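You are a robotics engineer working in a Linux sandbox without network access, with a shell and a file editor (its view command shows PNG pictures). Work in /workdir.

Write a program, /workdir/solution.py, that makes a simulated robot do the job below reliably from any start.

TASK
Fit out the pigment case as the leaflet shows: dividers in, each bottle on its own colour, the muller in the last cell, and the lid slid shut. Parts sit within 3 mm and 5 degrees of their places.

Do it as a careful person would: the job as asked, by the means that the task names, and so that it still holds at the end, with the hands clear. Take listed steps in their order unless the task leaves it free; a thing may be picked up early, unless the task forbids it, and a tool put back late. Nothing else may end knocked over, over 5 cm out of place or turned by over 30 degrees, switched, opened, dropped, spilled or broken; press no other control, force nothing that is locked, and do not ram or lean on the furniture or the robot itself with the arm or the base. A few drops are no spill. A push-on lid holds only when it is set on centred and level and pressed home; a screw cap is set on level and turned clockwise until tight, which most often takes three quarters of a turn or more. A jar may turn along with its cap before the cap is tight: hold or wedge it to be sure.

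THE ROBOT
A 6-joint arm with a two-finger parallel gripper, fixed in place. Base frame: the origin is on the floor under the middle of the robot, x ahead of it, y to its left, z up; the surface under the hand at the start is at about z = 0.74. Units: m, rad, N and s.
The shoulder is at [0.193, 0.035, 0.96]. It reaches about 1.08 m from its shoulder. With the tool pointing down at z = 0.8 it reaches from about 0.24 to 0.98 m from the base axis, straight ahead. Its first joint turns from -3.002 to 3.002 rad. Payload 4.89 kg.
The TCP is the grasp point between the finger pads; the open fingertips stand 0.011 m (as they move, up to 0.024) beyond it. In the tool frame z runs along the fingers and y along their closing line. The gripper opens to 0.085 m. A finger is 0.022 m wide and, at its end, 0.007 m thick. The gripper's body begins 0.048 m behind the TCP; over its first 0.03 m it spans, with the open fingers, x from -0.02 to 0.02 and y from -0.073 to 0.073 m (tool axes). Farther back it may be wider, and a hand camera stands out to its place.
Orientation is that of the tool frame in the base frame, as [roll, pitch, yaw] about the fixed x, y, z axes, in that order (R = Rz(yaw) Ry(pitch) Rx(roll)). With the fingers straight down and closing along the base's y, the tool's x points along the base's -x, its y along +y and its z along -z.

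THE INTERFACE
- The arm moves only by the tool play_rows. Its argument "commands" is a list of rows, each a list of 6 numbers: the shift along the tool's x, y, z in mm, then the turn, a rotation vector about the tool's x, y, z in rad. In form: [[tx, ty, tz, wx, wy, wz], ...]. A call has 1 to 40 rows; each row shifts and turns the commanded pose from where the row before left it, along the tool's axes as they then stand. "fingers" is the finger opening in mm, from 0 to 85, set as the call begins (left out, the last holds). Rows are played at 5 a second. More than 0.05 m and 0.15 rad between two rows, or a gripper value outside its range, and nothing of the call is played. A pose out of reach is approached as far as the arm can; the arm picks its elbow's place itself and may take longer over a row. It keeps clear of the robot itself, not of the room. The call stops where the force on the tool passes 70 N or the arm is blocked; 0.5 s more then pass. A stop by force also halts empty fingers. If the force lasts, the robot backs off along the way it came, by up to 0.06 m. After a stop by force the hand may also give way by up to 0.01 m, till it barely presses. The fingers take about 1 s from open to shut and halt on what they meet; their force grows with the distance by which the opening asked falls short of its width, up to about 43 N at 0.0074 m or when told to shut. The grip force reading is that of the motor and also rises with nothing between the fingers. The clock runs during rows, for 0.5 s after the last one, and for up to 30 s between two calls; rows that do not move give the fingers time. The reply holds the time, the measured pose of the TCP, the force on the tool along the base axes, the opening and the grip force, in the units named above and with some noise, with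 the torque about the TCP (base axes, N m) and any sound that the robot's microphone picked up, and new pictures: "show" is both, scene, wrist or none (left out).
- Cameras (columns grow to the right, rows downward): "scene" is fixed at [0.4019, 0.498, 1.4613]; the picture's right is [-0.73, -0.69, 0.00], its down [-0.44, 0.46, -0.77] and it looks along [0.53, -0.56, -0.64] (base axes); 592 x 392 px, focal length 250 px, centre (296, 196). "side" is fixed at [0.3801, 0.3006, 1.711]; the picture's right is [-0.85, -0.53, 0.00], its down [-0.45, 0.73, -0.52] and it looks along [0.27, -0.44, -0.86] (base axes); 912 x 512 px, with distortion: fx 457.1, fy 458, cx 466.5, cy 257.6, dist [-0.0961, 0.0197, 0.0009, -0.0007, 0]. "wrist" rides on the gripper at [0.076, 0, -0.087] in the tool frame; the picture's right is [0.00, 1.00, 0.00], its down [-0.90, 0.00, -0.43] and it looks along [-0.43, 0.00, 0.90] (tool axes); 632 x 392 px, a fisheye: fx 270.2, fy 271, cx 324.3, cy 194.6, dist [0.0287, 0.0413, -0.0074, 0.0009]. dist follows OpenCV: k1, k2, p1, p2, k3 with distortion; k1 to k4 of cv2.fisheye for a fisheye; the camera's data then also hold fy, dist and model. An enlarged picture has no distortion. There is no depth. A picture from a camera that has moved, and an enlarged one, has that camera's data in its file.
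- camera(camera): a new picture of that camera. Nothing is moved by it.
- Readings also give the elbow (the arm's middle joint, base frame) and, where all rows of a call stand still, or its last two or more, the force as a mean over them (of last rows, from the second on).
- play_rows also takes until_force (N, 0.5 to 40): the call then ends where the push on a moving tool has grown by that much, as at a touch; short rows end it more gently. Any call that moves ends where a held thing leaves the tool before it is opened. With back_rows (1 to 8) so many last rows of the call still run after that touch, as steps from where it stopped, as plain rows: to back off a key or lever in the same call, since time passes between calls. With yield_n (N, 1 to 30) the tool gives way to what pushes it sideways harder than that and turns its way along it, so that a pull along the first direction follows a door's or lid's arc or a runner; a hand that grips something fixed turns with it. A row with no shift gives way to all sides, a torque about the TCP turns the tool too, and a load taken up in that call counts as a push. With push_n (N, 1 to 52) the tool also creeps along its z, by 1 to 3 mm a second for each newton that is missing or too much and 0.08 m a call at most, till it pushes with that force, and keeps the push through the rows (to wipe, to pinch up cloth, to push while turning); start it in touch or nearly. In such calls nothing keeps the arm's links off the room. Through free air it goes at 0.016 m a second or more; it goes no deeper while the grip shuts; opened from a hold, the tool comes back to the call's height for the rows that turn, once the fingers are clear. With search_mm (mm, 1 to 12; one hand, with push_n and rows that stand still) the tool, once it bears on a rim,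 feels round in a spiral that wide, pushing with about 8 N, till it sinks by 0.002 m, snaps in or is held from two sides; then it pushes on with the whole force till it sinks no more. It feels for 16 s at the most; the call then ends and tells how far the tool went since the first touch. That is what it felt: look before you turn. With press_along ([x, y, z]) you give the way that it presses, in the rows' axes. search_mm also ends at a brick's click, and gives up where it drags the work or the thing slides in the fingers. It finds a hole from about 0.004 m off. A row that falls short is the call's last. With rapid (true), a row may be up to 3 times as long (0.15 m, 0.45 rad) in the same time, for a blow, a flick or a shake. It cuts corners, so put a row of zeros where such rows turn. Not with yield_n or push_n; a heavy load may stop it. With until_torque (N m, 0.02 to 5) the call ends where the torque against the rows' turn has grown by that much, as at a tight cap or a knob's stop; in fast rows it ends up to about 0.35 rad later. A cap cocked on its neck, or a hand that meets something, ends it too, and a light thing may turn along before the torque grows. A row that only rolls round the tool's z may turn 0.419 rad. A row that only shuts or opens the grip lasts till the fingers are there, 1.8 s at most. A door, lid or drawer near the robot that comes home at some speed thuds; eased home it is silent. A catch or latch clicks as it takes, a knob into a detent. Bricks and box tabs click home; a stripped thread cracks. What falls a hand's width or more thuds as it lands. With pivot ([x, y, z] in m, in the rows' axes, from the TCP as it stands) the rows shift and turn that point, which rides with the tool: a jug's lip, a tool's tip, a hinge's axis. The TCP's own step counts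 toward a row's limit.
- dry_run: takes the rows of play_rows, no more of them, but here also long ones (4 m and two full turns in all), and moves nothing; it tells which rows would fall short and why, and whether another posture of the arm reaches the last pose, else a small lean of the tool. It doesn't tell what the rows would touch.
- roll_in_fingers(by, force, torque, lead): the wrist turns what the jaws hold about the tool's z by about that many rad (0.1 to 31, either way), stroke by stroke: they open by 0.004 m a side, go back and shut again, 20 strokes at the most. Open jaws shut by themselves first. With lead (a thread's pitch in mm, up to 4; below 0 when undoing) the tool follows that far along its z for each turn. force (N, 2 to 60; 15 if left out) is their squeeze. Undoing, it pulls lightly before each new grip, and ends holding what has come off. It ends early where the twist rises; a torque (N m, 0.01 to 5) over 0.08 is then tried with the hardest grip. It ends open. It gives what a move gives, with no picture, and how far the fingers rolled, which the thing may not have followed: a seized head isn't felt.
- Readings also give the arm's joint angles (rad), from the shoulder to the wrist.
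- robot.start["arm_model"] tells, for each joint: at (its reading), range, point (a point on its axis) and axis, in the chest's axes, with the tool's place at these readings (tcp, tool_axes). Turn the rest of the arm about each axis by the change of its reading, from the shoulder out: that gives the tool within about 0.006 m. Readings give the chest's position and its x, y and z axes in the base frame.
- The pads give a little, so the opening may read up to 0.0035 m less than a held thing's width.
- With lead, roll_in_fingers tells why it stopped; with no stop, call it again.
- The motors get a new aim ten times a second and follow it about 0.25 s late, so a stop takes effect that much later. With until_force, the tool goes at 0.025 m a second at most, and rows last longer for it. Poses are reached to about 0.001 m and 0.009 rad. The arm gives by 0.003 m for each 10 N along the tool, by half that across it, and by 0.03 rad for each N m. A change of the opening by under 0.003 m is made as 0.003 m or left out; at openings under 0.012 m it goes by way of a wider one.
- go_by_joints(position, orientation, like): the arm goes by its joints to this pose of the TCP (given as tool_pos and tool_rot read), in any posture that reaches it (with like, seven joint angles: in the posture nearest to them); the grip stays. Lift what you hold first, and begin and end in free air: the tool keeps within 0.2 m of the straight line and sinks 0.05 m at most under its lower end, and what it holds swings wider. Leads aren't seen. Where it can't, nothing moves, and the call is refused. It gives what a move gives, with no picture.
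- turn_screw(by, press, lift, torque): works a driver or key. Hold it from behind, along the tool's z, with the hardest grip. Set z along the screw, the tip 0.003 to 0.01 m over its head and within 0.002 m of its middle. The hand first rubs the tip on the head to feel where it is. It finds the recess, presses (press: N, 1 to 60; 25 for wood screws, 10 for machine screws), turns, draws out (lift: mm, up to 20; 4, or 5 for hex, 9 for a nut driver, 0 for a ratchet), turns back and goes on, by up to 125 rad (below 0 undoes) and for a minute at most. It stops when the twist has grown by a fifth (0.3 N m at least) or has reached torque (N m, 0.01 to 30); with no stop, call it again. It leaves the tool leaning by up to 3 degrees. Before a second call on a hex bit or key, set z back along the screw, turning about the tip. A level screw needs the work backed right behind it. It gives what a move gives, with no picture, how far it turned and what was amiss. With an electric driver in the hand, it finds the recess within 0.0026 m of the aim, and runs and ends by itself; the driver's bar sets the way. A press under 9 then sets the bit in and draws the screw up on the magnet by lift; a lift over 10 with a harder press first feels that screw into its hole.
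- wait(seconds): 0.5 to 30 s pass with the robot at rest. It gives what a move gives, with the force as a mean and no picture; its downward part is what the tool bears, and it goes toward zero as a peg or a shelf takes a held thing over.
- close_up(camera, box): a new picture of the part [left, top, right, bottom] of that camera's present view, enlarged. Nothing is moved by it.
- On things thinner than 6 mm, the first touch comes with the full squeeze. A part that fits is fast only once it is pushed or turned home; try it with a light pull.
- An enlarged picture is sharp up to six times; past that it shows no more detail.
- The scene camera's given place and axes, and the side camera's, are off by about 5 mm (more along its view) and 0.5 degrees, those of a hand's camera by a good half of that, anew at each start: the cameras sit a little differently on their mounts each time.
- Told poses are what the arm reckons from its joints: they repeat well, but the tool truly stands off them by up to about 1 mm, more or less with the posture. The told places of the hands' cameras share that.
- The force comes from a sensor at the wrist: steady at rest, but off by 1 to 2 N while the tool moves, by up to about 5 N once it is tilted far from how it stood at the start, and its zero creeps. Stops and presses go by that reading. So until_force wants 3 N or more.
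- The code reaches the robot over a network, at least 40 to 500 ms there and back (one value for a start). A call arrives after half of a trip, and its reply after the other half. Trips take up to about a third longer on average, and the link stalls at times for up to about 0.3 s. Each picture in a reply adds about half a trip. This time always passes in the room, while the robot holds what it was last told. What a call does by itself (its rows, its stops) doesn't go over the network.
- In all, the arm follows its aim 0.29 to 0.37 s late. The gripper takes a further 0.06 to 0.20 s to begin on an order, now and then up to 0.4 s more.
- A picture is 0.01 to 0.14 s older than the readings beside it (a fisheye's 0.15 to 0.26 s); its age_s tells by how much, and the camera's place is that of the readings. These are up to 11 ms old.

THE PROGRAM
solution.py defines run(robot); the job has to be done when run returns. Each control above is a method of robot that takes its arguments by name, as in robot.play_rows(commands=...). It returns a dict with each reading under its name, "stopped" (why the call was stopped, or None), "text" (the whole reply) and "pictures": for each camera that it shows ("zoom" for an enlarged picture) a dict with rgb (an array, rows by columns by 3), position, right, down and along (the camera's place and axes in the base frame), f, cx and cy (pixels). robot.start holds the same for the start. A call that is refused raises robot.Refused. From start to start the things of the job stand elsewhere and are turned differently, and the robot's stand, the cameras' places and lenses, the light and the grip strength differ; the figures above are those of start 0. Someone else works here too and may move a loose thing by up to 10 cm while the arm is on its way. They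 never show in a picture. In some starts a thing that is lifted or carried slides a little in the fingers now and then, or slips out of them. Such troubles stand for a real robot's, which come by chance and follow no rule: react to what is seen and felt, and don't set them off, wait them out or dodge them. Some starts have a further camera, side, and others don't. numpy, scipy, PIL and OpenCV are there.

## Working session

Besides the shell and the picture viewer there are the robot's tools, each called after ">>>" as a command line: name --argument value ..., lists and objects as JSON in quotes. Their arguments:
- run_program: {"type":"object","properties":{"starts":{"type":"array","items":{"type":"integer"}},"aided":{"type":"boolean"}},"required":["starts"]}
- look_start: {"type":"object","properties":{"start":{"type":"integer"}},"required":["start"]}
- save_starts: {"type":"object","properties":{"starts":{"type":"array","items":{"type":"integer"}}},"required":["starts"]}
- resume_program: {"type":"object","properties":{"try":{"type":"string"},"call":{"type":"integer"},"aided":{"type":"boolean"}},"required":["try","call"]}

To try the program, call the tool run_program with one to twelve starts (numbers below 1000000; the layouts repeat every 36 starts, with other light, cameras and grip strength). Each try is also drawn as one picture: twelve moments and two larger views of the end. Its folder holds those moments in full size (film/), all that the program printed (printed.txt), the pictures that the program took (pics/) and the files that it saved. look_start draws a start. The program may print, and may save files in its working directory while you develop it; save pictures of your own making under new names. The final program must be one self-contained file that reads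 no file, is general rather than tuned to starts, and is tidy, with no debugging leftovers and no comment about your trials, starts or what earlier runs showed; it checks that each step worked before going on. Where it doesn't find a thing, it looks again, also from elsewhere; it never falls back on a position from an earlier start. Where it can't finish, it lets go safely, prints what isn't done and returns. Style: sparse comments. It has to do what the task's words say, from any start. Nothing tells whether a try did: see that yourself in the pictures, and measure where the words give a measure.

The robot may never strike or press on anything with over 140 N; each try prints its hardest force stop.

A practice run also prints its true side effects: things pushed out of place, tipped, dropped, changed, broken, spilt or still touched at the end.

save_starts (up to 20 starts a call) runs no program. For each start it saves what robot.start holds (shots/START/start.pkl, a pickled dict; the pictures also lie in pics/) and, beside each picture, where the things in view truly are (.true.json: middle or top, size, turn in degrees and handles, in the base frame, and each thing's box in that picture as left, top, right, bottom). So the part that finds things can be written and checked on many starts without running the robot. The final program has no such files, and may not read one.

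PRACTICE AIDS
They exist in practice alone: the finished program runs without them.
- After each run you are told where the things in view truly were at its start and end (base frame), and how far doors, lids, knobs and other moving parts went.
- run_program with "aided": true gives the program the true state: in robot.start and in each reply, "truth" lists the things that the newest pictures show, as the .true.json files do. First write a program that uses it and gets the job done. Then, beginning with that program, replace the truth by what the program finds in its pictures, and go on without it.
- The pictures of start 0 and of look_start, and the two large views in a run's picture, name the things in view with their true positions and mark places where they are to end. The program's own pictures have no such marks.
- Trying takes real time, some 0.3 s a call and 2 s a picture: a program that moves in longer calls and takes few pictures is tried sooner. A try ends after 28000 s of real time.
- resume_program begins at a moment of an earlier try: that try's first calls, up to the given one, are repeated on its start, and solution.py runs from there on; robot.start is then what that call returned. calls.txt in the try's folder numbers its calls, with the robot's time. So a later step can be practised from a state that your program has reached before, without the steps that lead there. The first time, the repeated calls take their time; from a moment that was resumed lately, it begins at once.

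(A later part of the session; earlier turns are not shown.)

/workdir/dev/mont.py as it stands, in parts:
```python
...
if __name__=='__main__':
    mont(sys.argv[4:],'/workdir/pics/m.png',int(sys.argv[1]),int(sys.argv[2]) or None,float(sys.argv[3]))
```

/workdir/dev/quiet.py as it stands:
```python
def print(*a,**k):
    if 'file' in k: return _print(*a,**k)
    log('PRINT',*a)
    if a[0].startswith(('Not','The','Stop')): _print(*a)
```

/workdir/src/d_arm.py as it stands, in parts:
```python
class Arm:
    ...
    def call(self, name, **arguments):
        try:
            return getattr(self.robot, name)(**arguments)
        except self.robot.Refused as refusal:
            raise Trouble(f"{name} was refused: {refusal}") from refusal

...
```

```bash
cd /workdir && ls runs/030_start138 runs/030_start138/film && ls runs/030_start138/pics | wc -l && head -c 3000 runs/030_start138/calls.txt
```

```text
runs/030_start138:
calls.txt
film
film.png
pics
printed.txt
solution.py

runs/030_start138/film:
00_0s.png
01_119s.png
02_272s.png
03_676s.png
04_1036s.png
05_1574s.png
06_2172s.png
07_3130s.png
08_3661s.png
09_4507s.png
10_5263s.png
11_6362s.png
1794
1 4.7 s play_rows
2 5.1 s camera
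3 9.6 s play_rows
4 9.9 s close_up
5 13.3 s play_rows
6 13.7 s close_up
7 17.0 s play_rows
8 17.4 s close_up
9 22.5 s play_rows
10 22.9 s close_up
11 26.9 s play_rows
12 27.5 s close_up
13 33.2 s play_rows
14 33.6 s close_up
15 38.7 s play_rows
16 39.1 s close_up
17 43.2 s play_rows
18 43.6 s close_up
19 50.8 s play_rows
20 51.2 s camera
21 54.6 s play_rows
22 55.0 s camera
23 63.3 s play_rows
24 63.6 s close_up
25 67.0 s play_rows
26 67.4 s close_up
27 70.5 s play_rows
28 70.9 s close_up
29 76.3 s play_rows
30 76.7 s close_up
31 80.0 s play_rows
32 80.5 s close_up
33 83.6 s play_rows
34 84.0 s close_up
35 90.5 s play_rows
36 90.8 s close_up
37 94.1 s play_rows
38 94.6 s close_up
39 97.8 s play_rows
40 98.1 s close_up
41 105.2 s play_rows
42 105.6 s close_up
43 109.6 s play_rows
44 110.0 s close_up
45 113.1 s play_rows
46 113.5 s close_up
47 118.7 s play_rows
48 119.1 s close_up
49 122.4 s play_rows
50 122.8 s close_up
51 126.0 s play_rows
52 126.4 s close_up
53 133.2 s play_rows
54 133.6 s close_up
55 137.0 s play_rows
56 137.4 s close_up
57 140.5 s play_rows
58 140.9 s close_up
59 147.9 s play_rows
60 148.3 s close_up
61 151.6 s play_rows
62 152.0 s close_up
63 155.2 s play_rows
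64 155.6 s close_up
65 163.1 s play_rows
66 163.4 s close_up
67 166.8 s play_rows
68 167.2 s close_up
69 170.3 s play_rows
70 170.7 s close_up
71 179.9 s play_rows
72 180.3 s camera
73 183.9 s play_rows
74 184.4 s close_up
75 187.7 s play_rows
76 188.0 s close_up
77 191.1 s play_rows
78 191.5 s close_up
79 198.8 s play_rows
80 199.2 s camera
81 205.1 s play_rows
82 205.4 s close_up
83 209.3 s play_rows
84 209.7 s close_up
85 212.8 s play_rows
86 213.2 s close_up
87 222.3 s play_rows
88 222.7 s close_up
89 226.3 s play_rows
90 226.7 s close_up
91 230.0 s play_rows
92 230.4 s close_up
93 243.5 s play_rows
94 243.9 s close_up
95 251.0 s play_rows
96 253.4 s play_rows
97 255.8 s play_rows
98 258.1 s play_rows
99 267.3 s play_rows
100 269.6 s play_rows
101 270.0 s close_up
102 272.4 s play_rows
103 274.1 s play_rows
104 275.8 s play_rows
105 277.5 s play_rows
106 279.2 s play_rows
107 280.8 s play_rows
108 282.5 s play_rows
109 287.0 s play_rows
110 289.3 s play_rows
111 291.6 s play_rows
112 294.3 s play_rows
113 298.8 s play_rows
114 299.2 s close_up
115 303.6 s play_rows
116 303.9 s close_up
117 308.1 s play_rows
118 308.4 s close_up
119 311.8 s play_rows
120 312.2 s close_up
121 322.3 s play_rows
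122 322.7 s close_up
123 329.9 s play_rows
124 332.1 s play_rows
125 334.6 s play_rows
126 336.9 s play_rows
127 345.5 s play_rows
128 345.9 s close_up
129 346.5 s close_up
130 348.6 s play_rows
131 350.3 s play_rows
132 352.0 s play_rows
133 353.7 s play_rows
134 355.4 s play_rows
135 359.9 s play_rows
136 362.0 s play_rows
137 364.1 s play_rows
138 366.8 s play_rows
139 369.4 s play_rows
140 369.8 s close_up
141 374.4 s play_rows
142 374.8 s close_up
143 378.9 s play_rows
144 379.3 s close_up
145 382.6 s play_rows
146 383.0 s close_up
147 394.7
```

```bash
cd /workdir && cat src/d_arm.py
```

```text
class Arm:
    """The robot's moves, in terms of tool poses."""

    def __init__(self, robot):
        self.robot = robot
        self.mount, self.lean = np.eye(4), np.eye(4)
        self.note(robot.start)
        self.aim = self.pose
        self.lens = View(robot.start["pictures"]["wrist"], self.pose, self.gap, self.mount, self.lean)
        self.camera = inv(self.pose) @ self.lens.told
        model = robot.start["arm_model"]
        point, axis, tcp = (np.array(model[key]) for key in ("point", "axis", "tcp"))
        wrist = point[5] + axis[5] * ((tcp - point[5]) @ axis[5])
        self.base = point[0] + robot.start["chest position"]
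        self.side = (point[5] - point[0]) @ axis[1]
        self.length = sum(norm(np.cross(point[j] - point[i], axis[1])) for i, j in ((1, 3), (3, 4)))
        self.link, self.hand = norm(wrist - point[5]), norm(tcp - wrist)

    def call(self, name, **arguments):
        try:
            return getattr(self.robot, name)(**arguments)
        except self.robot.Refused as refusal:
            raise Trouble(f"{name} was refused: {refusal}") from refusal

    def note(self, reply):
        self.reply = reply
        rotation = turn(Rotation.from_euler("xyz", reply["tool_rot"]).as_rotvec())
        self.pose = shift(*reply["tool_pos"]) @ self.lean @ rotation
        self.gap = reply["finger_gap"]
        self.force = np.array(reply.get("mean force", reply["contact_force"]))

    def correct(self, mount, lean):
        self.aim = leant(self.aim, lean @ inv(self.lean))
        self.mount, self.lean = mount, lean
        self.note(self.reply)

    def posture(self, pose):
        """How far the arm is stretched, the last joint's angle, the arm's heading and its wrist's points."""
        along = pose[:3, 2]
        wrist = pose[:3, 3] - self.hand * along - self.base
        heading = np.arctan2(wrist[1], wrist[0]) - np.arcsin(min(1, self.side / norm(wrist[:2])))
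        across = np.array([-np.sin(heading), np.cos(heading), 0])
        link = unit(np.cross(along, across))
        joint = wrist - self.link * link
        roll = np.arctan2(link @ pose[:3, 1], -link @ pose[:3, 0])
        points = [wrist, wrist + 0.05 * along, joint, joint - 0.07 * across, joint - 0.14 * across]
        return norm(joint - self.side * across), roll, heading, self.base + points

    def reaches(self, pose, spare=4 * MM):
        stretch, roll, heading, points = self.posture(pose)
        outward, sideways, up = turn(Z * heading)[:3, :3].T @ pose[:3, 2]
        off_stand = 0.24 + 0.65 * max(0, self.base[2] - points[2, 2])
        return (off_stand < stretch < self.length - spare and abs(roll) < 2.85 and abs(sideways) < 0.93
                and np.arctan2(outward, -up) > -32 * DEG)

    def outward(self, point):
        return unit((point - self.base) * (X + Y))

    def between(self, start, goal):
        """The way between two poses, as a function of 0..1, that keeps the last joint in its range."""
        ends = []
        for pose in (start, goal):
            _, roll, heading, _ = self.posture(pose)
            tilt = swing(-Z, pose[:3, 2])
            x = tilt[:3, :3].T @ pose[:3, 0]
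            near = heading + np.pi - roll
            ends.append(np.r_[pose[:3, 3], rotvec(tilt), near + wrap(np.arctan2(x[1], x[0]) - near)])

        def at(share):
            state = ends[0] + (ends[1] - ends[0]) * share
            return nudge(state[:6]) @ down(state[6])

        change = ends[1] - ends[0]
        return at, norm(change[:3]), norm(change[3:6]) + abs(change[6])

    def steps(self, goals, pace):
        poses = [self.aim]
        for goal in goals:
            at, way, angle = self.between(poses[-1], goal)
            count = max(1, int(np.ceil(way / pace)), int(np.ceil(angle / 0.14)))
            sizes = [0.25, 0.6, *[1] * count, 0.6, 0.25] if way / count > 0.012 or angle > 0.2 else [1] * count
            poses += [at(share) for share in np.cumsum(sizes) / np.sum(sizes)]
        return poses

    def move(self, *goals, pace=0.04, gap=None, feel=None, **options):
        """Goes through the poses. With feel (N) it ends at a touch, and tells whether it did."""
        poses = self.steps(goals, pace)
        rows = [(six_of(inv(a) @ b) * [1000, 1000, 1000, 1, 1, 1]).tolist()
                for a, b in itertools.pairwise(leant(pose, inv(self.lean)) for pose in poses)]
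        if gap is not None:
            options["fingers"] = float(gap / MM)
        if feel:
            options["until_force"] = feel
        for begin in range(0, len(rows), 38):
            end = min(begin + 38, len(rows))
            self.note(self.call("play_rows", commands=rows[begin:end] + [[0] * 6] * 2, **options))
            stopped = self.reply["stopped"]
            if feel and stopped and "as was asked" in stopped:
                way = unit(poses[end][:3, 3] - poses[begin][:3, 3])
                nearest = min(poses[begin:end + 1], key=lambda pose: norm(pose[:3, 3] - self.pose[:3, 3]))
                self.aim = shift(*way * (way @ (self.pose[:3, 3] - nearest[:3, 3]))) @ nearest
                return True
            if stopped or "out of reach" in self.reply["text"]:
                self.aim = self.pose
                raise Trouble(stopped or "a move fell short")
            self.aim = poses[end]
        if not feel:
            self.aim = self.aim @ nudge(0.25 * six_of(inv(self.aim) @ self.pose))
        return False

    def wipe(self, shifts, push):
        """Goes through the shifts with the force reading held at push (N) from below."""
        try:
            self.move(*[way @ self.aim for way in shifts], pace=0.0045, feel=7,
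                      push_n=float(max(1, push)), press_along=(-self.aim[2, :3]).tolist())
        finally:
            self.aim = placed(self.aim, self.pose[:3, 3])

    def grip(self, gap):
        self.note(self.call("play_rows", commands=[[0] * 6] * 4, fingers=float(gap / MM)))

    def rest(self):
        self.note(self.call("wait", seconds=0.5))

    def picture(self, point=None, half=0.0):
        """The hand camera's whole view, or an enlarged one that spans half around a point."""
        if point is None:
            picture = self.call("camera", camera="wrist")["pictures"]["wrist"]
        else:
            self.lens.pose = self.pose @ self.camera
            size = np.array(self.lens.rgb.shape[1::-1])
            radius = min(np.arctan(half / norm(point - self.lens.eye)) * self.lens.focal[0], size[1] / 2)
            middle = np.clip(self.lens.project(point), 20, size - 20)
            reach = np.minimum(radius, np.minimum(middle, size - middle))
            frame = np.r_[middle - reach, middle + reach].astype(int).tolist()
            picture = self.call("close_up", camera="wrist", box=frame)["pictures"]["zoom"]
        return View(picture, self.pose, self.gap, self.mount, self.lean)
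```

View /workdir/runs/030_start138/film.png

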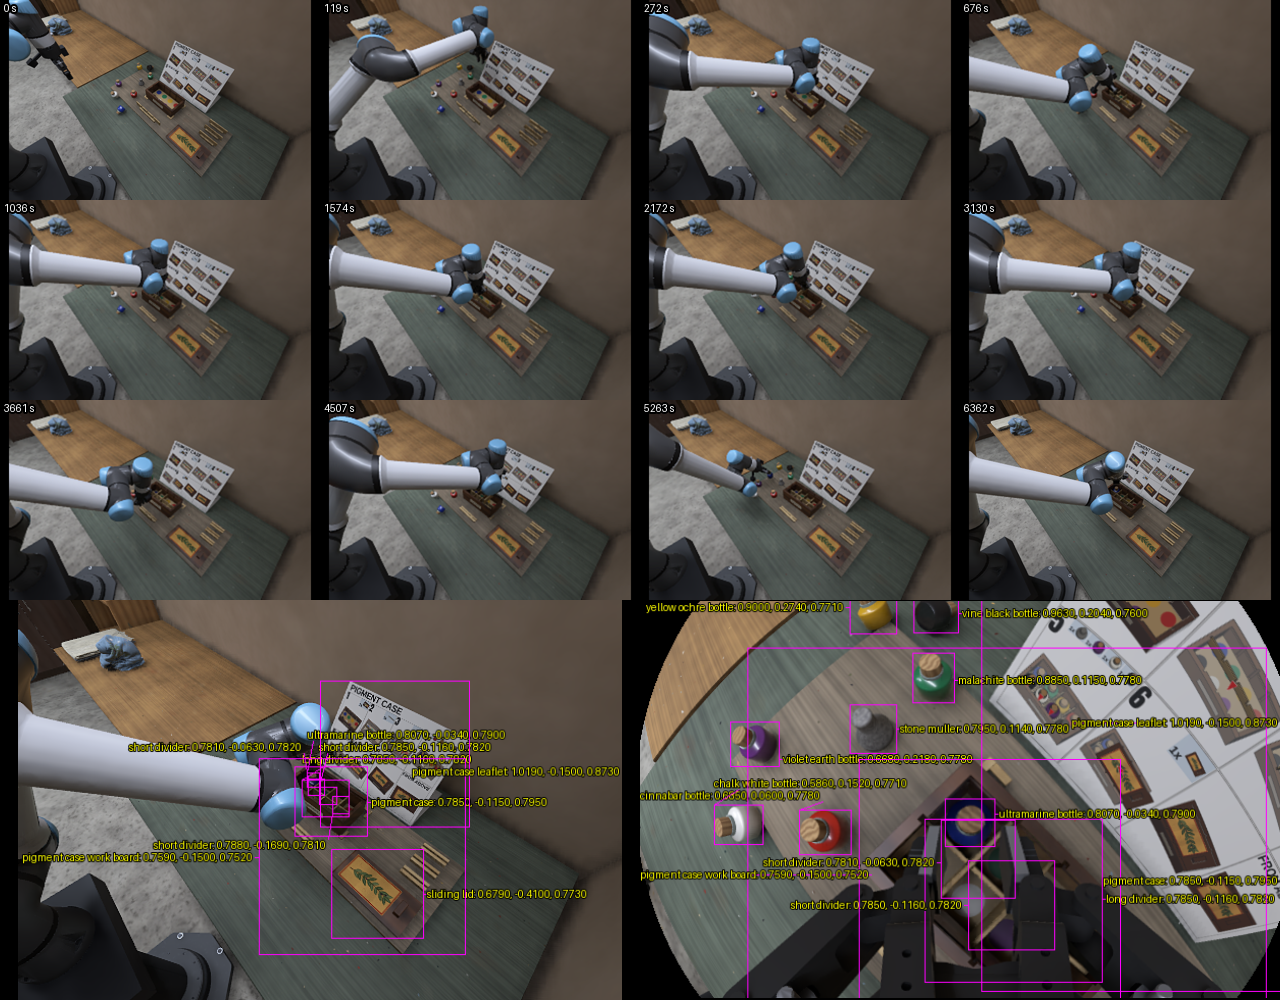

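```bash
cd /workdir && cat dev/mk.sh && cat dev/full.py && cat dev/quiet.py && cat dev/sh.py && sed -n 147,330p runs/030_start138/calls.txt | awk '{printf "%s:%s:%s ", $1,$2,substr($4,1,2)}'
```

```text
#!/bin/bash
cd /workdir; cat src/*.py dev/hooks.py $1 | sed 's/^        colour = self.colour(part, pose)$/&; self.note = (round(float(colour), 2), round(edges, 2))/' > solution.py && python3 -c "import ast;ast.parse(open('solution.py').read())"
import traceback
def _true(part,point):
    key={'muller':'muller','lid':'sliding lid'}.get(part.name,part.name)
    c=[t for t in STATE.get('truth') or [] if key in t['name']]
    return min(c,key=lambda t:norm(np.array(t['centre'])-point)) if c else None
def _cmp(part,pose):
    if pose is None: return 'None'
    m=apply(pose,part.shape.middle); t=_true(part,m); K=STATE['bench'].case
    s=f"at {apply(inv(K),m)*1000} tilt {np.arccos(min(1,pose[2,2]))/DEG:.1f}"
    return s+(f" ERR {(m-t['centre'])*1000} ttilt {t['tilt']}" if t else '')
def _wrap(cls,name,after):
    f=getattr(cls,name) if cls else globals()[name]
    def g(*a,**k):
        t=_time.process_time(); r=f(*a,**k); after(r,_time.process_time()-t,*a); return r
    setattr(cls,name,g) if cls else globals().__setitem__(name,g)
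_find0=Look.find
def _find1(s,p,hints=()):
    b=s.bench
    pickle.dump(dict(ns=[v.n for v in s.views],point=s.point,half=len(s.charts[0].seen)*Chart.STEP/2,i=b.parts.index(p),hints=hints,poses=[q.pose for q in b.parts],case=b.case,light=(b.cast,b.table_tint,b.light),balked=b.balked),open(f"f{STATE['calls']:04d}_{b.parts.index(p)}.pkl",'wb'))
    return _find0(s,p,hints)
Look.find=_find1
_wrap(Look,'find',lambda r,t,s,p,*a:log('FIND',p.name,_cmp(p,r),f'{t:.1f}s'))
_wrap(Look,'confirm',lambda r,t,s,p,q,*a:log('  confirm'+str(len(s.charts)),p.name,round(r[0],2),s.note,_cmp(p,r[1])))
for _n in ('drag','push'): _wrap(Job,_n,lambda r,t,s,T,w,_n=_n:log('PLAN '+_n,apply(inv(s.bench.case),T[:3,3])*1000,s.bench.case[:3,:3].T@w[-1][:3,3]*1000,len(w)))
_wrap(None,'plan',lambda r,t,b,p,q:r and q is p.pose and log('PLAN',p.name,'w',r[0].width,'cost',round(r[0].cost,1),'rel tilt',round(np.arccos(-r[0].pose[2,2])/DEG),'pick tilt',round(np.arccos(min(1,-(r[2]@r[0].pose)[2,2]))/DEG),'to',r[3].pose[:3,3]*1000,round(np.arccos(min(1,r[3].pose[2,2]))/DEG),f'{t:.1f}s'))
_sight=Job.sight
def _sight2(self,part,seat):
    h,K=self.held,self.bench.case; STATE['fits']=[]
    try: return _sight(self,part,seat)
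    finally: log('SIGHT',part.name,'slid',six_of(self.held@inv(h))*1000,'case',six_of(inv(K)@self.bench.case)[[0,1,5]]*1000,STATE['fits'][-4:],'true',_inhand(part),_cmp(part,self.arm.pose@self.held))
Job.sight=_sight2
_wrap(None,'fit',lambda r,t,*a:STATE.setdefault('fits',[]).append(round(r[1],2)))
_ji=Job.__init__
def _ji2(s,*a): STATE['job']=s; _ji(s,*a)
Job.__init__=_ji2
def _inhand(part):
    j=STATE['job']; m=apply(j.arm.pose@j.held,part.shape.middle); t=_true(part,m)
    return apply(inv(j.arm.pose),t['centre'])*1000 if t else None
_wrap(Job,'take',lambda r,t,s,p,*a:log('HELD',p.name,apply(s.held,p.shape.middle)*1000,'true',_inhand(p)))
_print=print
def print(*a,**k):
    if 'file' not in k: log('PRINT',*a)
    _print(*a,**k)
_run=run
def run(robot):
    try: _run(Spy(robot))
    except Exception: log(traceback.format_exc()); raise
    log('END cpu',_time.process_time())
def print(*a,**k):
    if 'file' in k: return _print(*a,**k)
    log('PRINT',*a)
    if a[0].startswith(('Not','The','Stop')): _print(*a)
# sh.py RUN:call[:k] ... -> sheet of the k last views up to that call
exec(open('dev/lib.py').read())
ims=[]
for a in sys.argv[2:]:
    run,call,*k=a.split(':'); k=int(k[0]) if k else 1
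    run=glob.glob(f'runs/{run.replace("_","_start")}')[0][5:]
    ns=[int(n) for c,n in re.findall(r'\[(\d+)\] view (\d+)',open(f'runs/{run}/log.txt').read()) if int(c)<=int(call)][-k:]
    print(a,ns)
    ims+=[img(load(run,n)) for n in ns]
c=int(sys.argv[1]); sheet(ims,c,1200//c)
147:394.7:pl 148:395.1:cl 149:399.0:pl 150:401.3:pl 151:403.8:pl 152:406.1:pl 153:414.4:pl 154:414.8:cl 155:415.4:cl 156:417.5:pl 157:422.0:pl 158:424.1:pl 159:426.1:pl 160:428.9:pl 161:431.5:pl 162:431.9:cl 163:434.9:pl 164:435.2:cl 165:438.6:pl 166:438.9:cl 167:442.1:pl 168:442.5:cl 169:450.9:pl 170:451.2:cl 171:455.1:pl 172:457.5:pl 173:460.1:pl 174:462.3:pl 175:466.7:pl 176:467.1:cl 177:467.7:cl 178:471.0:pl 179:472.9:pl 180:474.6:pl 181:475.0:cl 182:475.6:cl 183:477.9:pl 184:479.8:pl 185:481.5:pl 186:481.9:cl 187:482.5:cl 188:484.9:pl 189:486.9:pl 190:488.5:pl 191:488.9:cl 192:489.5:cl 193:492.0:pl 194:493.9:pl 195:495.6:pl 196:495.9:cl 197:496.5:cl 198:498.9:pl 199:500.8:pl 200:502.5:pl 201:502.9:cl 202:503.5:cl 203:505.9:pl 204:507.9:pl 205:509.6:pl 206:510.1:cl 207:510.7:cl 208:513.1:pl 209:514.8:pl 210:516.5:pl 211:518.5:pl 212:520.9:pl 213:521.4:cl 214:521.9:cl 215:524.3:pl 216:526.2:pl 217:527.9:pl 218:529.3:wa 219:537.1:pl 220:537.5:cl 221:538.0:cl 222:541.0:pl 223:542.5:pl 224:544.7:pl 225:546.4:pl 226:546.8:cl 227:547.4:cl 228:549.5:pl 229:551.7:pl 230:553.7:pl 231:555.8:pl 232:559.2:pl 233:563.6:pl 234:564.0:cl 235:568.1:pl 236:568.4:cl 237:571.9:pl 238:572.3:cl 239:575.6:pl 240:576.0:cl 241:588.0:pl 242:588.4:cl 243:592.4:pl 244:594.7:pl 245:597.2:pl 246:599.5:pl 247:607.4:pl 248:607.8:cl 249:608.4:cl 250:610.8:pl 251:612.5:pl 252:614.1:pl 253:614.6:cl 254:615.1:cl 255:617.5:pl 256:619.2:pl 257:620.8:pl 258:621.2:cl 259:621.9:cl 260:624.3:pl 261:626.0:pl 262:627.7:pl 263:628.1:cl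 264:628.6:cl 265:631.1:pl 266:632.8:pl 267:634.4:pl 268:636.1:pl 269:637.8:pl 270:638.2:cl 271:638.8:cl 272:641.2:pl 273:642.9:pl 274:644.5:pl 275:644.9:cl 276:645.5:cl 277:648.0:pl 278:649.7:pl 279:651.4:pl 280:651.7:cl 281:652.3:cl 282:654.8:pl 283:659.2:pl 284:661.2:pl 285:663.3:pl 286:666.0:pl 287:668.7:pl 288:669.1:cl 289:672.5:pl 290:672.9:cl 291:676.0:pl 292:676.4:cl 293:684.7:pl 294:685.1:cl 295:688.7:pl 296:691.0:pl 297:693.5:pl 298:695.8:pl 299:699.2:pl 300:699.8:cl 301:700.4:cl 302:702.9:pl 303:704.6:pl 304:706.3:pl 305:707.8:pl 306:709.4:pl 307:709.8:cl 308:710.4:cl 309:712.9:pl 310:714.5:pl 311:716.2:pl 312:716.6:cl 313:717.2:cl 314:719.5:pl 315:721.2:pl 316:722.9:pl 317:723.2:cl 318:723.8:cl 319:726.3:pl 320:727.9:pl 321:729.6:pl 322:731.3:pl 323:733.0:pl 324:733.4:cl 325:734.0:cl 326:736.3:pl 327:737.9:pl 328:739.6:pl 329:740.0:cl 330:740.6:cl 
```

```bash
cd /workdir && ls runs/030_start138/pics | sed -n 110,170p | tr '\n' ' '; cat dev/lib.py
```

```text
1037_zoom.png 1038_zoom.json 1038_zoom.png 103_wrist.json 103_wrist.png 1044_zoom.json 1044_zoom.png 1045_zoom.json 1045_zoom.png 1051_zoom.json 1051_zoom.png 1052_zoom.json 1052_zoom.png 1059_zoom.json 1059_zoom.png 1062_zoom.json 1062_zoom.png 1064_zoom.json 1064_zoom.png 1066_zoom.json 1066_zoom.png 1068_zoom.json 1068_zoom.png 106_zoom.json 106_zoom.png 1074_zoom.json 1074_zoom.png 1075_zoom.json 1075_zoom.png 1078_zoom.json 1078_zoom.png 1079_zoom.json 1079_zoom.png 108_zoom.json 108_zoom.png 1090_zoom.json 1090_zoom.png 1092_zoom.json 1092_zoom.png 1094_zoom.json 1094_zoom.png 1096_zoom.json 1096_zoom.png 1098_zoom.json 1098_zoom.png 1105_zoom.json 1105_zoom.png 1106_zoom.json 1106_zoom.png 110_zoom.json 110_zoom.png 1112_zoom.json 1112_zoom.png 1113_zoom.json 1113_zoom.png 1117_zoom.json 1117_zoom.png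 1118_zoom.json 1118_zoom.png 1124_zoom.json 1124_zoom.png import pickle,sys,json,time,glob
sys.path.insert(0,'/workdir/dev')
import kin
exec(''.join(open(f).read() for f in sorted(glob.glob('/workdir/src/*.py'))).replace("        colour = self.colour(part, pose)\n","        colour = self.colour(part, pose)\n        self.note = (round(float(colour), 2), round(edges, 2))\n"))
np.set_printoptions(suppress=True,linewidth=220,precision=2)
def load(run,n):
    p,tool,gap,mount,lean,truth,case=pickle.load(open(f'/workdir/runs/{run}/v{n:03d}.pkl','rb'))[:7]
    p=dict(p); p['rgb']=cv2.imdecode(p['rgb'],1)
    v=View(p,tool,gap,mount,lean); v.truth=truth; v.case=case; return v
def true_case(s):
    o,K=kin.case(s%36); T=np.eye(4); T[:3,:3]=K; T[:3,3]=o+[0,0,.76]; return T
def img(v,g=.8): return (255*(v.rgb/255)**g).astype(np.uint8)[...,::-1].copy()
def dots(im,v,pts,col=(255,0,255),r=12):
    if len(pts)==0: return im
    for u in v.project(pts): cv2.circle(im,tuple(int(q) for q in np.clip(u*16,-1e6,1e6)),r,col,-1,cv2.LINE_AA,4)
    return im
def sheet(ims,cols,w=None,name='pics/m.png'):
    if w: ims=[cv2.resize(i,(w,int(i.shape[0]*w/i.shape[1])),interpolation=cv2.INTER_AREA if w<i.shape[1] else cv2.INTER_CUBIC) for i in ims]
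    H=max(i.shape[0] for i in ims);W=max(i.shape[1] for i in ims)
    out=np.zeros((H*((len(ims)+cols-1)//cols),W*cols,3),np.uint8)
    for k,i in enumerate(ims): out[H*(k//cols):H*(k//cols)+i.shape[0],W*(k%cols):W*(k%cols)+i.shape[1]]=i
    cv2.imwrite('/workdir/'+name,out)
class Fake:
    def __init__(s,n): s.start=pickle.load(open(f'/workdir/shots/{n}/start.pkl','rb'))
def crop(v,p,pts,r=40,z=6):
    u=v.project(p); im=img(v); M=np.array([[z,0,(r-u[0])*z],[0,z,(r-u[1])*z]],float)
    c=cv2.warpAffine(im,M,(int(2*r*z),int(2*r*z)),flags=cv2.INTER_CUBIC)
    for q in (v.project(pts) if len(pts) else []): cv2.circle(c,tuple(int(a) for a in np.clip(M@np.r_[q,1],-9e3,9e3)),2 if z>3 else 1,(255,0,255),-1)
    return c
import re
def vw(run,call): return load(run,int(re.findall(rf'\[{call}\] view (\d+)',open(f'runs/{run}/log.txt').read())[0]))
def offline(run,ns,half,point,known=()):
    vs=[load(run,n) for n in ns]
    for k in range(9,20):
        v0=load(run,k)
        if v0.fisheye is not None: break
    b=Bench(None,v0.case); learn_light(b,v0); b.case=vs[0].case; b.parts=kit()
    for i,P in known: b.parts[i].pose=b.case@(b.parts[i].home.pose if P is None else P)
    L=Look.__new__(Look); L.bench=b; L.point=apply(b.case,point); L.views=vs; L.charts=[Chart(b,v,apply(b.case,point),half+.05) for v in vs]
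    return L,b
def drawn(v,shape,P,w=480):
    im=img(v)
    if P is not None: dots(im,v,apply(P,shape.outline(apply(inv(P),v.eye))[0]),r=18)
    return cv2.resize(im,(w,w*im.shape[0]//im.shape[1]),interpolation=cv2.INTER_AREA)
def replay(f):
    d=pickle.load(open(f,'rb')); run=f.split('/')[-2]
    b=Bench(Arm(Fake(int(run.split('start')[1])%36)),d['case']); b.cast,b.table_tint,b.light=d['light']; b.parts=kit(); b.balked=d['balked']
    for p,P in zip(b.parts,d['poses']): p.pose=P
    L=Look.__new__(Look); L.bench=b; L.point=d['point']; L.views=[load(run,n) for n in d['ns']]; L.charts=[Chart(b,v,L.point,d['half']) for v in L.views]
    return L,b,b.parts[d['i']],d['hints']
def versus(L,p,P):
    key={'lid':'sliding lid'}.get(p.name,p.name); m=L.point if P is None else apply(P,p.shape.middle)
    c=[t for t in L.views[-1].truth or [] if key in t['name'] and all(o.shape is not p.shape or norm(o.middle-t['centre'])>.006 for o in L.bench.others(p))]
    if not c: return None,None,None
    t=min(c,key=lambda t:norm(m-t['centre']))
    return t,(m-t['centre'])*1000,None if P is None else np.arccos(np.clip(P[2,2],-1,1))/DEG-t['tilt']
```

```bash
cd /workdir && cat > dev/pc.py <<'E'
# pc.py RUNDIR COLS call... -> sheet of the pictures taken at those calls (unaided runs)
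import sys,glob,cv2,numpy as np,re
d=f'/workdir/runs/{sys.argv[1]}'
calls=[int(l.split()[0]) for l in open(d+'/calls.txt') if l.split()[-1] in('camera','close_up')]
fs=sorted([f for f in glob.glob(d+'/pics/*.png')],key=lambda f:int(re.findall(r'/(\d+)_\w+\.png',f)[0]))
print(len(calls),len(fs),[f.split('/')[-1] for f in fs[:8]])
E
python3 dev/pc.py 030_start138 3
```

```text
894 897 ['000_scene.png', '000_wrist.png', '000_side.png', '002_wrist.png', '005_zoom.png', '008_zoom.png', '010_zoom.png', '013_zoom.png']
```

```bash
cd /workdir && cat > dev/pc.py <<'E'
# pc.py RUNDIR COLS call... -> sheet of the pictures taken at those calls (unaided runs)
import sys,glob,cv2,numpy as np,re
d=f'/workdir/runs/{sys.argv[1]}'
calls=[int(l.split()[0]) for l in open(d+'/calls.txt') if l.split()[-1] in('camera','close_up')]
fs=sorted([f for f in glob.glob(d+'/pics/*.png') if '/000_' not in f],key=lambda f:int(re.findall(r'/(\d+)_\w+\.png',f)[0]))
c=int(sys.argv[2]); w=1280//c; ims=[]
for a in sys.argv[3:]:
    i=max(k for k,n in enumerate(calls) if n<=int(a)); im=cv2.imread(fs[i]); im=(255*(im/255)**.75).astype(np.uint8)
    im=cv2.resize(im,(w,w*im.shape[0]//im.shape[1]),interpolation=cv2.INTER_AREA); cv2.putText(im,str(calls[i]),(4,18),0,.6,(0,255,255),2); ims.append(im)
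H=max(i.shape[0] for i in ims); out=np.zeros((H*((len(ims)+c-1)//c),w*c,3),np.uint8)
for k,i in enumerate(ims): out[H*(k//c):H*(k//c)+i.shape[0],w*(k%c):w*(k%c)+w]=i
cv2.imwrite('/workdir/pics/m.png',out)
E
python3 dev/pc.py 030_start138 3 128 140 154 155 162 164 166 170 176
```

```text
(no output)
```

View /workdir/pics/m.png

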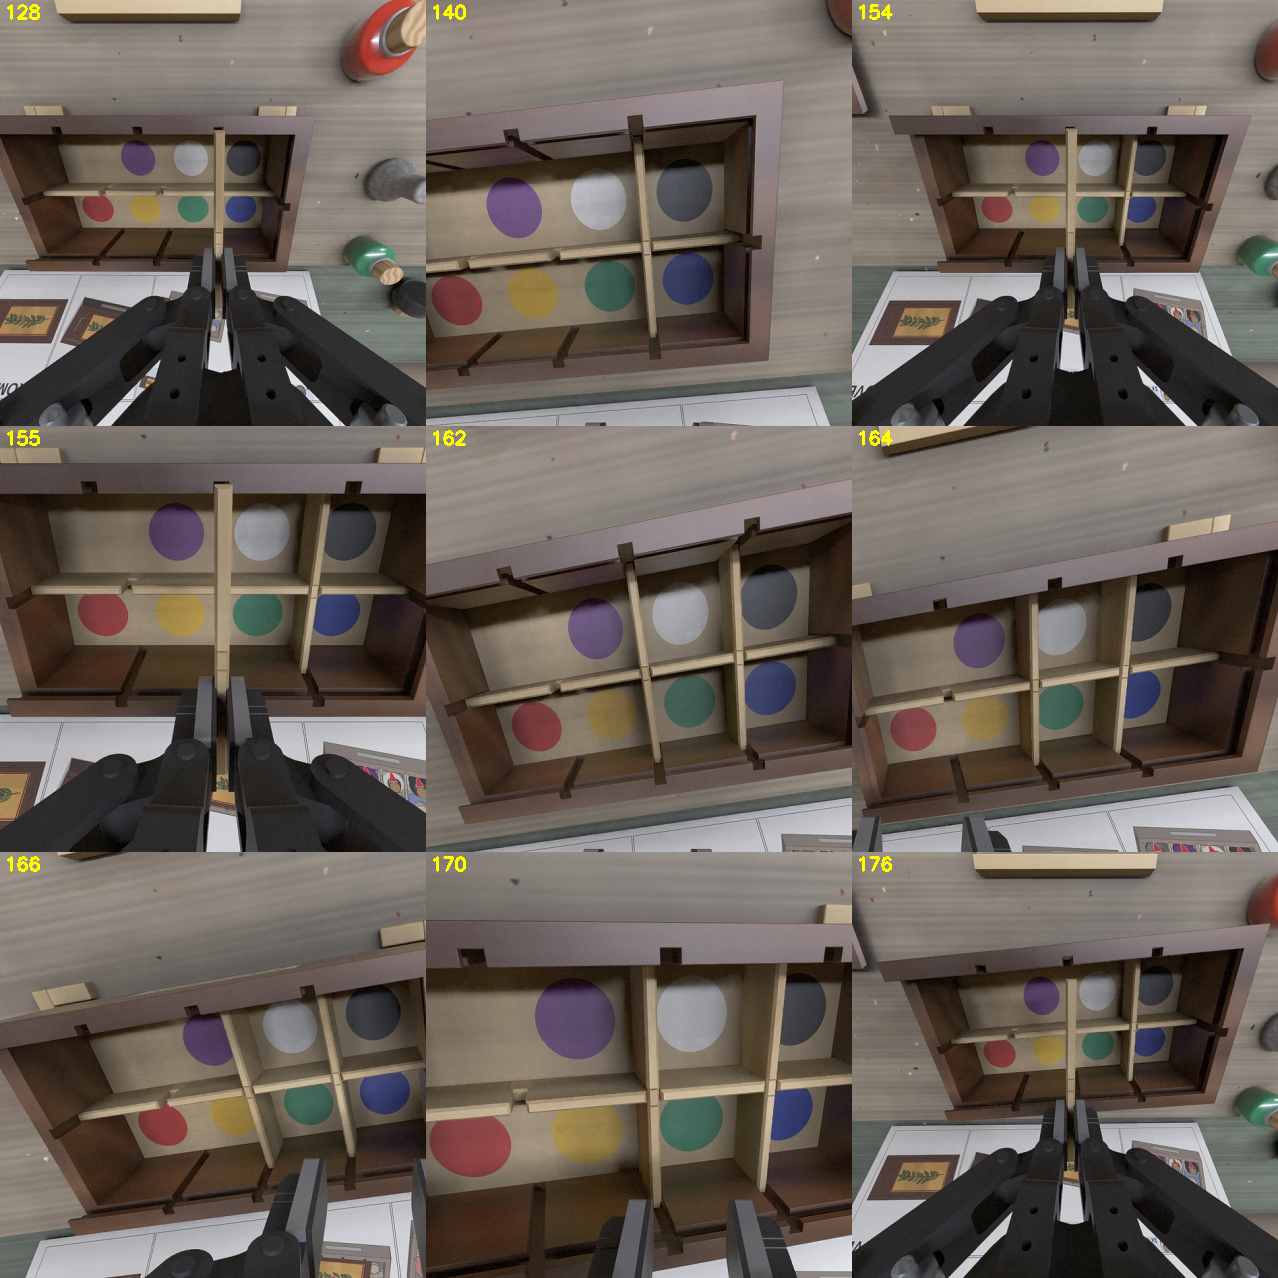

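```bash
cd /workdir && cat src/f_find.py
```

```text
# Logarithms of red and of blue over green, in white light.
PIGMENTS = {"ultramarine": (-0.13, 0.6), "malachite": (-0.48, -0.28), "yellow ochre": (0.24, -0.9),
            "cinnabar": (0.75, -0.2), "violet earth": (0.31, 0.47)}
MATERIALS = {"grey": (0, 0), "board": (0.07, -0.125), "cork": (0.16, -0.3), "walnut": (0.24, -0.145)}


def tint_of(rgb):
    tone = np.log(rgb + 8)
    return tone[..., ::2] - tone[..., 1:2]


def lightness(rgb):
    return np.log(rgb + 8).mean(-1)


def learn_light(bench, view):
    """Takes the colour cast and the brightness from the board, and the table's tint from the strip before it."""
    xs = np.arange(-0.35, 0.1, 0.005)
    strips = [view.plan_view(bench.case @ shift(z=height), xs, np.arange(y, y + 0.08, 0.005))
              for y, height in ((-0.18, BOARD), (-0.29, TABLE))]
    board, table = (flat[seen] for flat, seen in strips)
    bench.cast = np.median(tint_of(board), 0) - MATERIALS["board"]
    bench.table_tint = np.median(tint_of(table), 0) - bench.cast
    bench.light = np.median(lightness(board))


def is_wood(bench, rgb):
    tinted = (np.abs(tint_of(rgb) - bench.cast - (0.15, -0.39)) < (0.085, 0.18)).all(-1)
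    return tinted & (lightness(rgb) > bench.light - 0.9)


def materials(bench, rgb):
    """For each material, where it is the likeliest."""
    known = [*MATERIALS.items(), ("table", bench.table_tint)]
    known += [(name, np.multiply(tint, depth)) for name, tint in PIGMENTS.items() for depth in (0.55, 1, 1.6)]
    nearest = cKDTree([value for _, value in known]).query(tint_of(rgb) - bench.cast)[1]
    names = np.array([name for name, _ in known])
    return {name: (names == name)[nearest] for name in set(names)} | {"wood": is_wood(bench, rgb)}


class Chart:
    """A view laid out flat over the table and sorted by material."""
    STEP, LEVEL = 1.5 * MM, 0.01

    def __init__(self, bench, view, centre, half, skip=()):
        self.bench, self.view = bench, view
        self.frame = bench.case @ shift(*apply(inv(bench.case), centre)[:2] - half, self.LEVEL)
        span = np.arange(0, 2 * half, self.STEP)
        flat, seen = view.plan_view(self.frame, span, span)
        flat = cv2.GaussianBlur(flat, (0, 0), 0.7)
        self.seen = seen.astype(np.float32)
        self.open = np.zeros_like(self.seen)
        self.paint(self.open, self.pixels(apply(bench.case, rectangle((-0.56, 0.65), (-0.45, 0.34), TABLE)[0])), 1)
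        for block in (LEAFLET, *RAILS, *BATTENS, *skip):
            self.paint(self.open, self.pixels(apply(bench.case, np.maximum(wire(block, 0.01), (-1, -1, TABLE)))), 0)
        self.layers = {name: mask * self.seen for name, mask in materials(bench, flat).items()}
        light, ground = lightness(flat), self.layers["board"] + self.layers["table"]
        light -= (cv2.blur(light * ground, (71, 71)) + 0.01 * np.median(light)) / (cv2.blur(ground, (71, 71)) + 0.01)
        for name, low, high in (("chalk white", 0.2, 9), ("vine black", -9, -0.15), ("muller", -0.5, 0.55)):
            self.layers[name] = self.layers["grey"] * np.clip(1 + np.minimum(light - low, high - light) / 0.3, 0, 1)
        self.outside = {name: layer * self.open for name, layer in self.layers.items()}

    def pixels(self, points):
        points, eye = apply(inv(self.frame), points), apply(inv(self.frame), self.view.eye)
        return (eye + (points - eye) * eye[2] / np.maximum(eye[2] - points[..., 2:], 0.02))[..., :2] / self.STEP

    @staticmethod
    def paint(image, pixels, value):
        cv2.fillConvexPoly(image, cv2.convexHull((pixels * 8).round().astype(np.int32)), value, shift=3)

    def seeds(self, part):
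        """How much of the part's colour gathers where, apart from the parts that are known."""
        layer = self.outside[part.paint].copy()
        for other in self.bench.others(part):
            self.paint(layer, self.pixels(apply(other.pose, other.shape.skin)), 0)
        worth = cv2.GaussianBlur(layer, (0, 0), 8) - 0.8 * cv2.blur(layer, (61, 61))
        for _ in range(4):
            _, best, _, where = cv2.minMaxLoc(worth)
            if best > 0.12:
                yield best, apply(self.frame, np.r_[where, 0] * self.STEP)
            cv2.circle(worth, where, 26, 0, -1)

    def match(self, part, pose, play=14):
        """Slides the part over the table to where its colours agree best: the agreement and the pose."""
        patches = [(part.paint if name == "own" else name, apply(pose, points))
                   for name, points in part.shape.patches.items() if len(points)]
        patches.sort(key=lambda patch: -norm(patch[1].mean(0) - self.view.eye))
        drawn = [np.clip(self.pixels(points), -100, len(self.seen) + 100) for _, points in patches]
        low, high = (np.concatenate(drawn).min(0) - 4).astype(int), (np.concatenate(drawn).max(0) + 5).astype(int)
        labels = np.zeros((high - low)[::-1], np.uint8)
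        for i, pixels in enumerate(drawn):
            self.paint(labels, pixels - low, i + 1)

        def total(layer, mask):
            crop = cv2.warpAffine(layer, np.c_[np.eye(2), play - low], tuple(high - low + 2 * play))
            return cv2.matchTemplate(crop, mask.astype(np.float32), cv2.TM_CCORR)

        def share(layer, mask):
            return total(layer, mask) / np.maximum(total(self.seen, mask), 0.7 * mask.sum() + 1)

        ring = (cv2.dilate(labels, np.ones((5, 5))) > 0) & (labels == 0)
        weights = np.sqrt(np.bincount(labels.ravel(), minlength=len(patches) + 1)[1:])
        score = sum(weight * share(self.layers[name], labels == i + 1) for i, ((name, _), weight)
                    in enumerate(zip(patches, weights))) / weights.sum()
        score -= share(self.outside[part.paint], ring)
        _, best, _, where = cv2.minMaxLoc(score)
        return best, shift(*self.frame[:3, :2] @ np.subtract(where, play) * self.STEP) @ pose

    def guesses(self, part):
        """Poses at which the colours suggest the part, with their scores, the best first."""
        shape, bench, trials = part.shape, self.bench, []
        for (_, seed), (rank, family) in itertools.product(self.seeds(part), enumerate(shape.rests)):
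            ray = self.view.eye - seed
            poses = [placed(bench.case @ rest, seed) @ shift(*-shape.middle) for rest in family]
            stages = [[bench.rested(shape, pose, ray) for pose in poses]]
            if not in_sight(seed[None], self.view.eye, [(bench.case @ WHOLE_CASE[0], WHOLE_CASE[1])])[0]:
                stages += [shift(*ray * (height - self.LEVEL) / ray[2]) @ poses
                           for height in (0.026, 0.043, 0.06, 0.08)]
            for stage in stages:
                best = sorted((self.match(part, pose) for pose in stage), key=first)[-2:]
                trials += [(score - 0.025 * rank, pose) for score, pose in best
                           if score - 0.025 * rank > 0.3 and bench.admits(part, pose, 0.008)]
        return sorted(trials, key=first, reverse=True)

    def sightings(self, part, faint):
        """Scores and points that are worth a closer look."""
        found = []
        spots = [(1 + score, apply(pose, part.shape.middle)) for score, pose in self.guesses(part)]
        for score, point in spots + [*self.seeds(part)] * (faint or not part.shape.rests):
            if all(norm(point - other) > part.shape.size + 0.005 for _, other in found):
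                found.append((score, point))
        return found


class Strokes:
    """The straight edges of wood in an enlarged view."""

    def __init__(self, bench, view):
        self.view = view
        shades = [120 * view.tone[..., 0] - 420, 400 * (view.tone[..., 0] - view.tone[..., 2])]
        found = [cv2.createLineSegmentDetector().detect(np.clip(shade, 0, 255).astype(np.uint8))[0] for shade in shades]
        found = [rows for rows in found if rows is not None]
        if not found:
            raise NoWay("a picture shows no edges")
        ends = np.concatenate(found).reshape(-1, 2, 2)
        run = ends[:, 1] - ends[:, 0]
        spots = ends[:, :1] + run[:, None] * np.linspace(0.1, 0.9, 9)[:, None]
        across = unit(run[:, None, ::-1] * [1, -1])
        sides = np.array([sample(view.rgb, spots + across * k) for k in (-3, 3)]).mean(2)
        clear = is_wood(bench, sides).any(0) & (norm(np.log(sides[0] + 20) - np.log(sides[1] + 20)) > 0.1)
        length = norm(run) * view.shows(spots).mean(1) * clear
        self.maps = np.full((8, *view.free.shape), 1, np.uint8)
        for (a, b), way in zip(ends[length > 8].round().astype(int), self.way(run[length > 8])):
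            for k in (np.floor(way), np.ceil(way)):
                cv2.line(self.maps[int(k) % 8], a, b, 0)
        self.maps = np.exp([-cv2.distanceTransform(each, cv2.DIST_L2, 3) / 5 for each in self.maps])
        self.maps = np.maximum(self.maps, 0.25 * (view.free == 0))
        self.wood = is_wood(bench, np.exp(view.tone) - 20).astype(np.float32)
        longest = ends[np.argsort(-length)[:24]]
        self.rays = np.insert((longest - view.centre) / view.focal, 2, 1, -1) @ view.pose[:3, :3].T

    @staticmethod
    def way(run):
        return np.arctan2(run[..., 1], run[..., 0]) * 8 / np.pi

    def crossed(self, other):
        """The ends in space of the edges that both views may be showing."""
        planes = np.cross(other.rays[:, 0], other.rays[:, 1])
        depth = planes @ (other.view.eye - self.view.eye) / (self.rays @ planes.T + 1e-12)
        return (self.view.eye + self.rays * depth.transpose(2, 0, 1)[..., None]).reshape(-1, 2, 3)

    def support(self, starts, ends):
        """How well each of these lines in space lies on the view's edges."""
        a, b = self.view.project(starts), self.view.project(ends)
        spots = (a + (b - a) * np.linspace(0.05, 0.95, 10)[:, None, None]).round().astype(int)
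        x, y = np.clip(spots, 0, np.subtract(self.view.free.shape[::-1], 1)).transpose(2, 0, 1)
        return self.maps[self.way(b - a).round().astype(int) % 8, y, x].mean(0)


def divider_guesses(bench, views, part):
    """Poses at which a face of the divider has straight edges all round, in all the views."""
    strokes = [Strokes(bench, view) for view in views]
    length, thickness, height = np.ptp(part.shape.skin, axis=0)

    def support(starts, ends):
        return np.mean([each.support(starts, ends) for each in strokes], 0)

    edges = np.concatenate([one.crossed(other) for one, other in itertools.permutations(strokes, 2)])
    level, span = edges[..., 2] - bench.case[2, 3], norm(edges[:, 1] - edges[:, 0])
    likely = (level.min(1) > TABLE - 0.005) & (level.min(1) < 0.1) & (span < length + 0.006)
    edges = edges[np.argsort(-likely.astype(float) * support(edges[:, 0], edges[:, 1]) ** 3 * span)[:100]]
    start, end = np.concatenate([edges, edges[:, ::-1]]).repeat(36, 0).transpose(1, 0, 2)
    along, roll = unit(end - start), np.arange(len(start))[:, None] * 10 * DEG
    flat = unit(np.cross(along, Z))
    up = flat * np.cos(roll) + np.cross(along, flat) * np.sin(roll)
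    ring = [start, start + along * length, start + along * length + up * height, start + up * height]
    scores = sum(weight * support(ring[i - 1], ring[i]) for i, weight in enumerate((1, 2, 1, 2)))
    inside = np.array([start + along * length * k / 13 + up * height * (k % 3 + 1) / 4 for k in range(1, 13)])
    scores += 3 * np.mean([sample(each.wood, each.view.project(inside)) for each in strokes], (0, 1))
    middles, poses = np.mean(ring, 0), []
    for _ in range(40):
        i = scores.argmax()
        apart = np.abs((middles - middles[i]) @ np.c_[along[i], np.cross(up[i], along[i]), up[i]])
        scores[(apart < (0.03, 0.007, 0.007)).all(1) & (np.abs(up @ up[i]) > 0.9)] = 0
        pose = shift(*middles[i])
        pose[:3, :3] = np.c_[along[i], np.cross(up[i], along[i]), up[i]]
        pose = pose @ shift(y=thickness / 2 * np.sign(pose[:3, 1] @ (middles[i] - views[0].eye)))
        if bench.admits(part, pose @ shift(z=-height / 2), 0.005):
            poses += [pose @ turn(X * angle) @ shift(z=-height / 2) for angle in (0, np.pi)]
    return poses[:16]


class Look:
    """Close pictures of one place, from stations (slant, offset to the side) or else from where the hand is.
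    The stations differ a little after each failure."""
    STEEP, SLANTED = ((10, -0.07), (20, 0.07), (35, -0.02)), ((10, -0.1), (32, 0.1), (48, -0.03))

    def __init__(self, bench, point, half, stations=STEEP):
        self.bench, self.point, self.charts, slant = bench, point, [], -10
        lower, aside = np.sin(np.multiply((2.4, 1.1), len(bench.balked))) * (6, 0.03)
        for station in stations or [None]:
            if station:
                slant = bench.face(point, 0.24, max(station[0] + lower, slant + 11), station[1] + aside)
            self.charts.append(Chart(bench, bench.arm.picture(point, half), point, half + 0.05))
        self.views = [chart.view for chart in self.charts]

    def colour(self, part, pose, play=1):
        if part.paint != "wood":
            return np.mean([chart.match(part, pose, play)[0] for chart in self.charts])
        points, screens, wood = apply(pose, part.shape.face), self.bench.screens(part, pose), []
        for view in self.views:
            pixels = view.project(points)
            seen = view.shows(pixels) & in_sight(points, view.eye, screens)
            if abs(unit(view.eye - points[0]) @ pose[:3, 1]) > 0.12:
                wood += list(is_wood(self.bench, np.exp(sample(view.tone, pixels)) - 20)[seen])
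        return (sum(wood) + 1.5 * (len(self.views) == 1)) / (len(wood) + 3)

    def notches(self, part, pose):
        """How much more a divider's notches stand out from the wood beside them than the webs across from them."""
        shape, screens = part.shape, self.bench.screens(part, pose)
        spots = apply(pose, shape.probes[:, None] + np.outer([0, -0.007, 0.007], X))
        normals, weights, contrasts = shape.probe_normals @ pose[:3, :3].T, [], []
        for view in self.views:
            facing = np.maximum(0, (unit(view.eye - spots[:, 0]) * normals).sum(1))
            weights.append(facing * in_sight(spots[:, 0], view.eye, screens))
            tones = sample(view.tone, view.project(spots))
            contrasts.append(np.minimum(norm(tones[:, 1:] - tones[:, :1]).min(1), 0.5) - 0.12)
        signs = np.sign(shape.distance(shape.probes) - MM)
        return np.sum(signs * weights * contrasts) / (np.sum(weights) + 1)

    def stands_out(self, part, pose):
        """Whether a divider is on the board or set off from its ground, unlike a patch of wooden furniture."""
        if self.bench.over_board(pose[:3, 3]):
            return True
        around = []
        for view in self.views:
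            spots = view.project(apply(pose, part.shape.skin))
            mask = np.zeros_like(view.free)
            Chart.paint(mask, np.clip(spots, -3e3, 3e3), 1)
            ring = cv2.dilate(mask, np.ones((25, 25))) > cv2.dilate(mask, np.ones((7, 7)))
            around += list(is_wood(self.bench, view.rgb[ring & (view.free > 0)]))
        return sum(around) < 0.3 * len(around)

    def confirm(self, part, pose, play=3 * MM):
        """How sure it is that the part is near this pose (1 or more will do), and its exact pose."""
        shape, bench, angle, stereo = part.shape, self.bench, 1.5 * play / part.shape.size, len(self.views) > 1
        screens, reaches = bench.screens(part, pose), (2 * play / MM, play / MM, 1.2, 1.2)
        spread = [play, play, play] + [angle] * 3 if stereo else [play, play, 0.3 * MM, 0.01, 0.01, angle]
        pose, edges = refit(shape, pose, self.views, spread, reaches, screens=screens)
        for rest, slight in bench.rests(part, pose) if edges > 0.4 else []:
            spread = [play, play, (0.1 if slight else 1) * MM, 1e-5, 1e-5, angle]
            seen, share = refit(shape, rest, self.views, spread, (2, 1.2), screens=screens)
            if slight or stereo and share > edges - 0.1:
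                pose = shift(z=rest[2, 3] - seen[2, 3]) @ seen
                break
        colour = self.colour(part, pose)
        return min((colour + 3 * edges) / 2.5, colour / 0.3) * bench.admits(part, pose, 3.5 * MM), pose

    def rated(self, part, guesses, favour=0.0, least=1.0):
        """The guesses that are confirmed, made exact, with their merits."""
        found = [self.confirm(part, guess) for guess in guesses]
        return [(sure + favour + (part.paint == "wood" and self.notches(part, pose)), pose)
                for sure, pose in found if sure >= least]

    def find_divider(self, part, hints):
        bench, middle = self.bench, part.shape.middle
        found = self.rated(part, hints, 0.05, 1.25)
        alike = [apply(bench.case, corners((where, half + MM))) for where, half in RAILS + BATTENS]
        alike += [apply(other.pose, other.shape.skin) for other in bench.others(part) if other.paint == "wood"]
        for view, points in itertools.product(self.views, alike):
            view.hide(points)
        found += self.rated(part, hints, 0.05) + self.rated(part, divider_guesses(bench, self.views, part))
        # One long edge often fits while the roll about it is wrong.
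        rolls = [(middle, 180), *itertools.product((0 * middle, 2 * middle), (-28, -14, 14, 28))]
        for _, pose in sorted(found, key=first)[-1:]:
            found += self.rated(part, [pose @ shift(*at) @ turn(X * roll * DEG) @ shift(*-at) for at, roll in rolls])
        return [(merit + 0.08 * (np.abs(pose[2, :3]).max() > 0.9999), pose)
                for merit, pose in found if self.stands_out(part, pose)]

    def find_painted(self, part, hints):
        poses = [pose for chart in self.charts for _, pose in chart.guesses(part)[:20]]
        poses = poses[:2] + sorted(poses[2:], key=lambda pose: -self.colour(part, pose, 2))[:6]
        return self.rated(part, hints, 0.05) + self.rated(part, poses)

    def find(self, part, hints=()):
        """The part's exact pose, or None."""
        seats = [self.bench.case @ seat.pose for seat in (part.home, *part.racks)]
        hints = [*hints, *[pose for pose in seats if norm((pose[:3, 3] - self.point)[:2]) < 0.06]]
        found = (self.find_divider if part.paint == "wood" else self.find_painted)(part, hints)
        return max(found, key=first, default=(0, None))[1]
```

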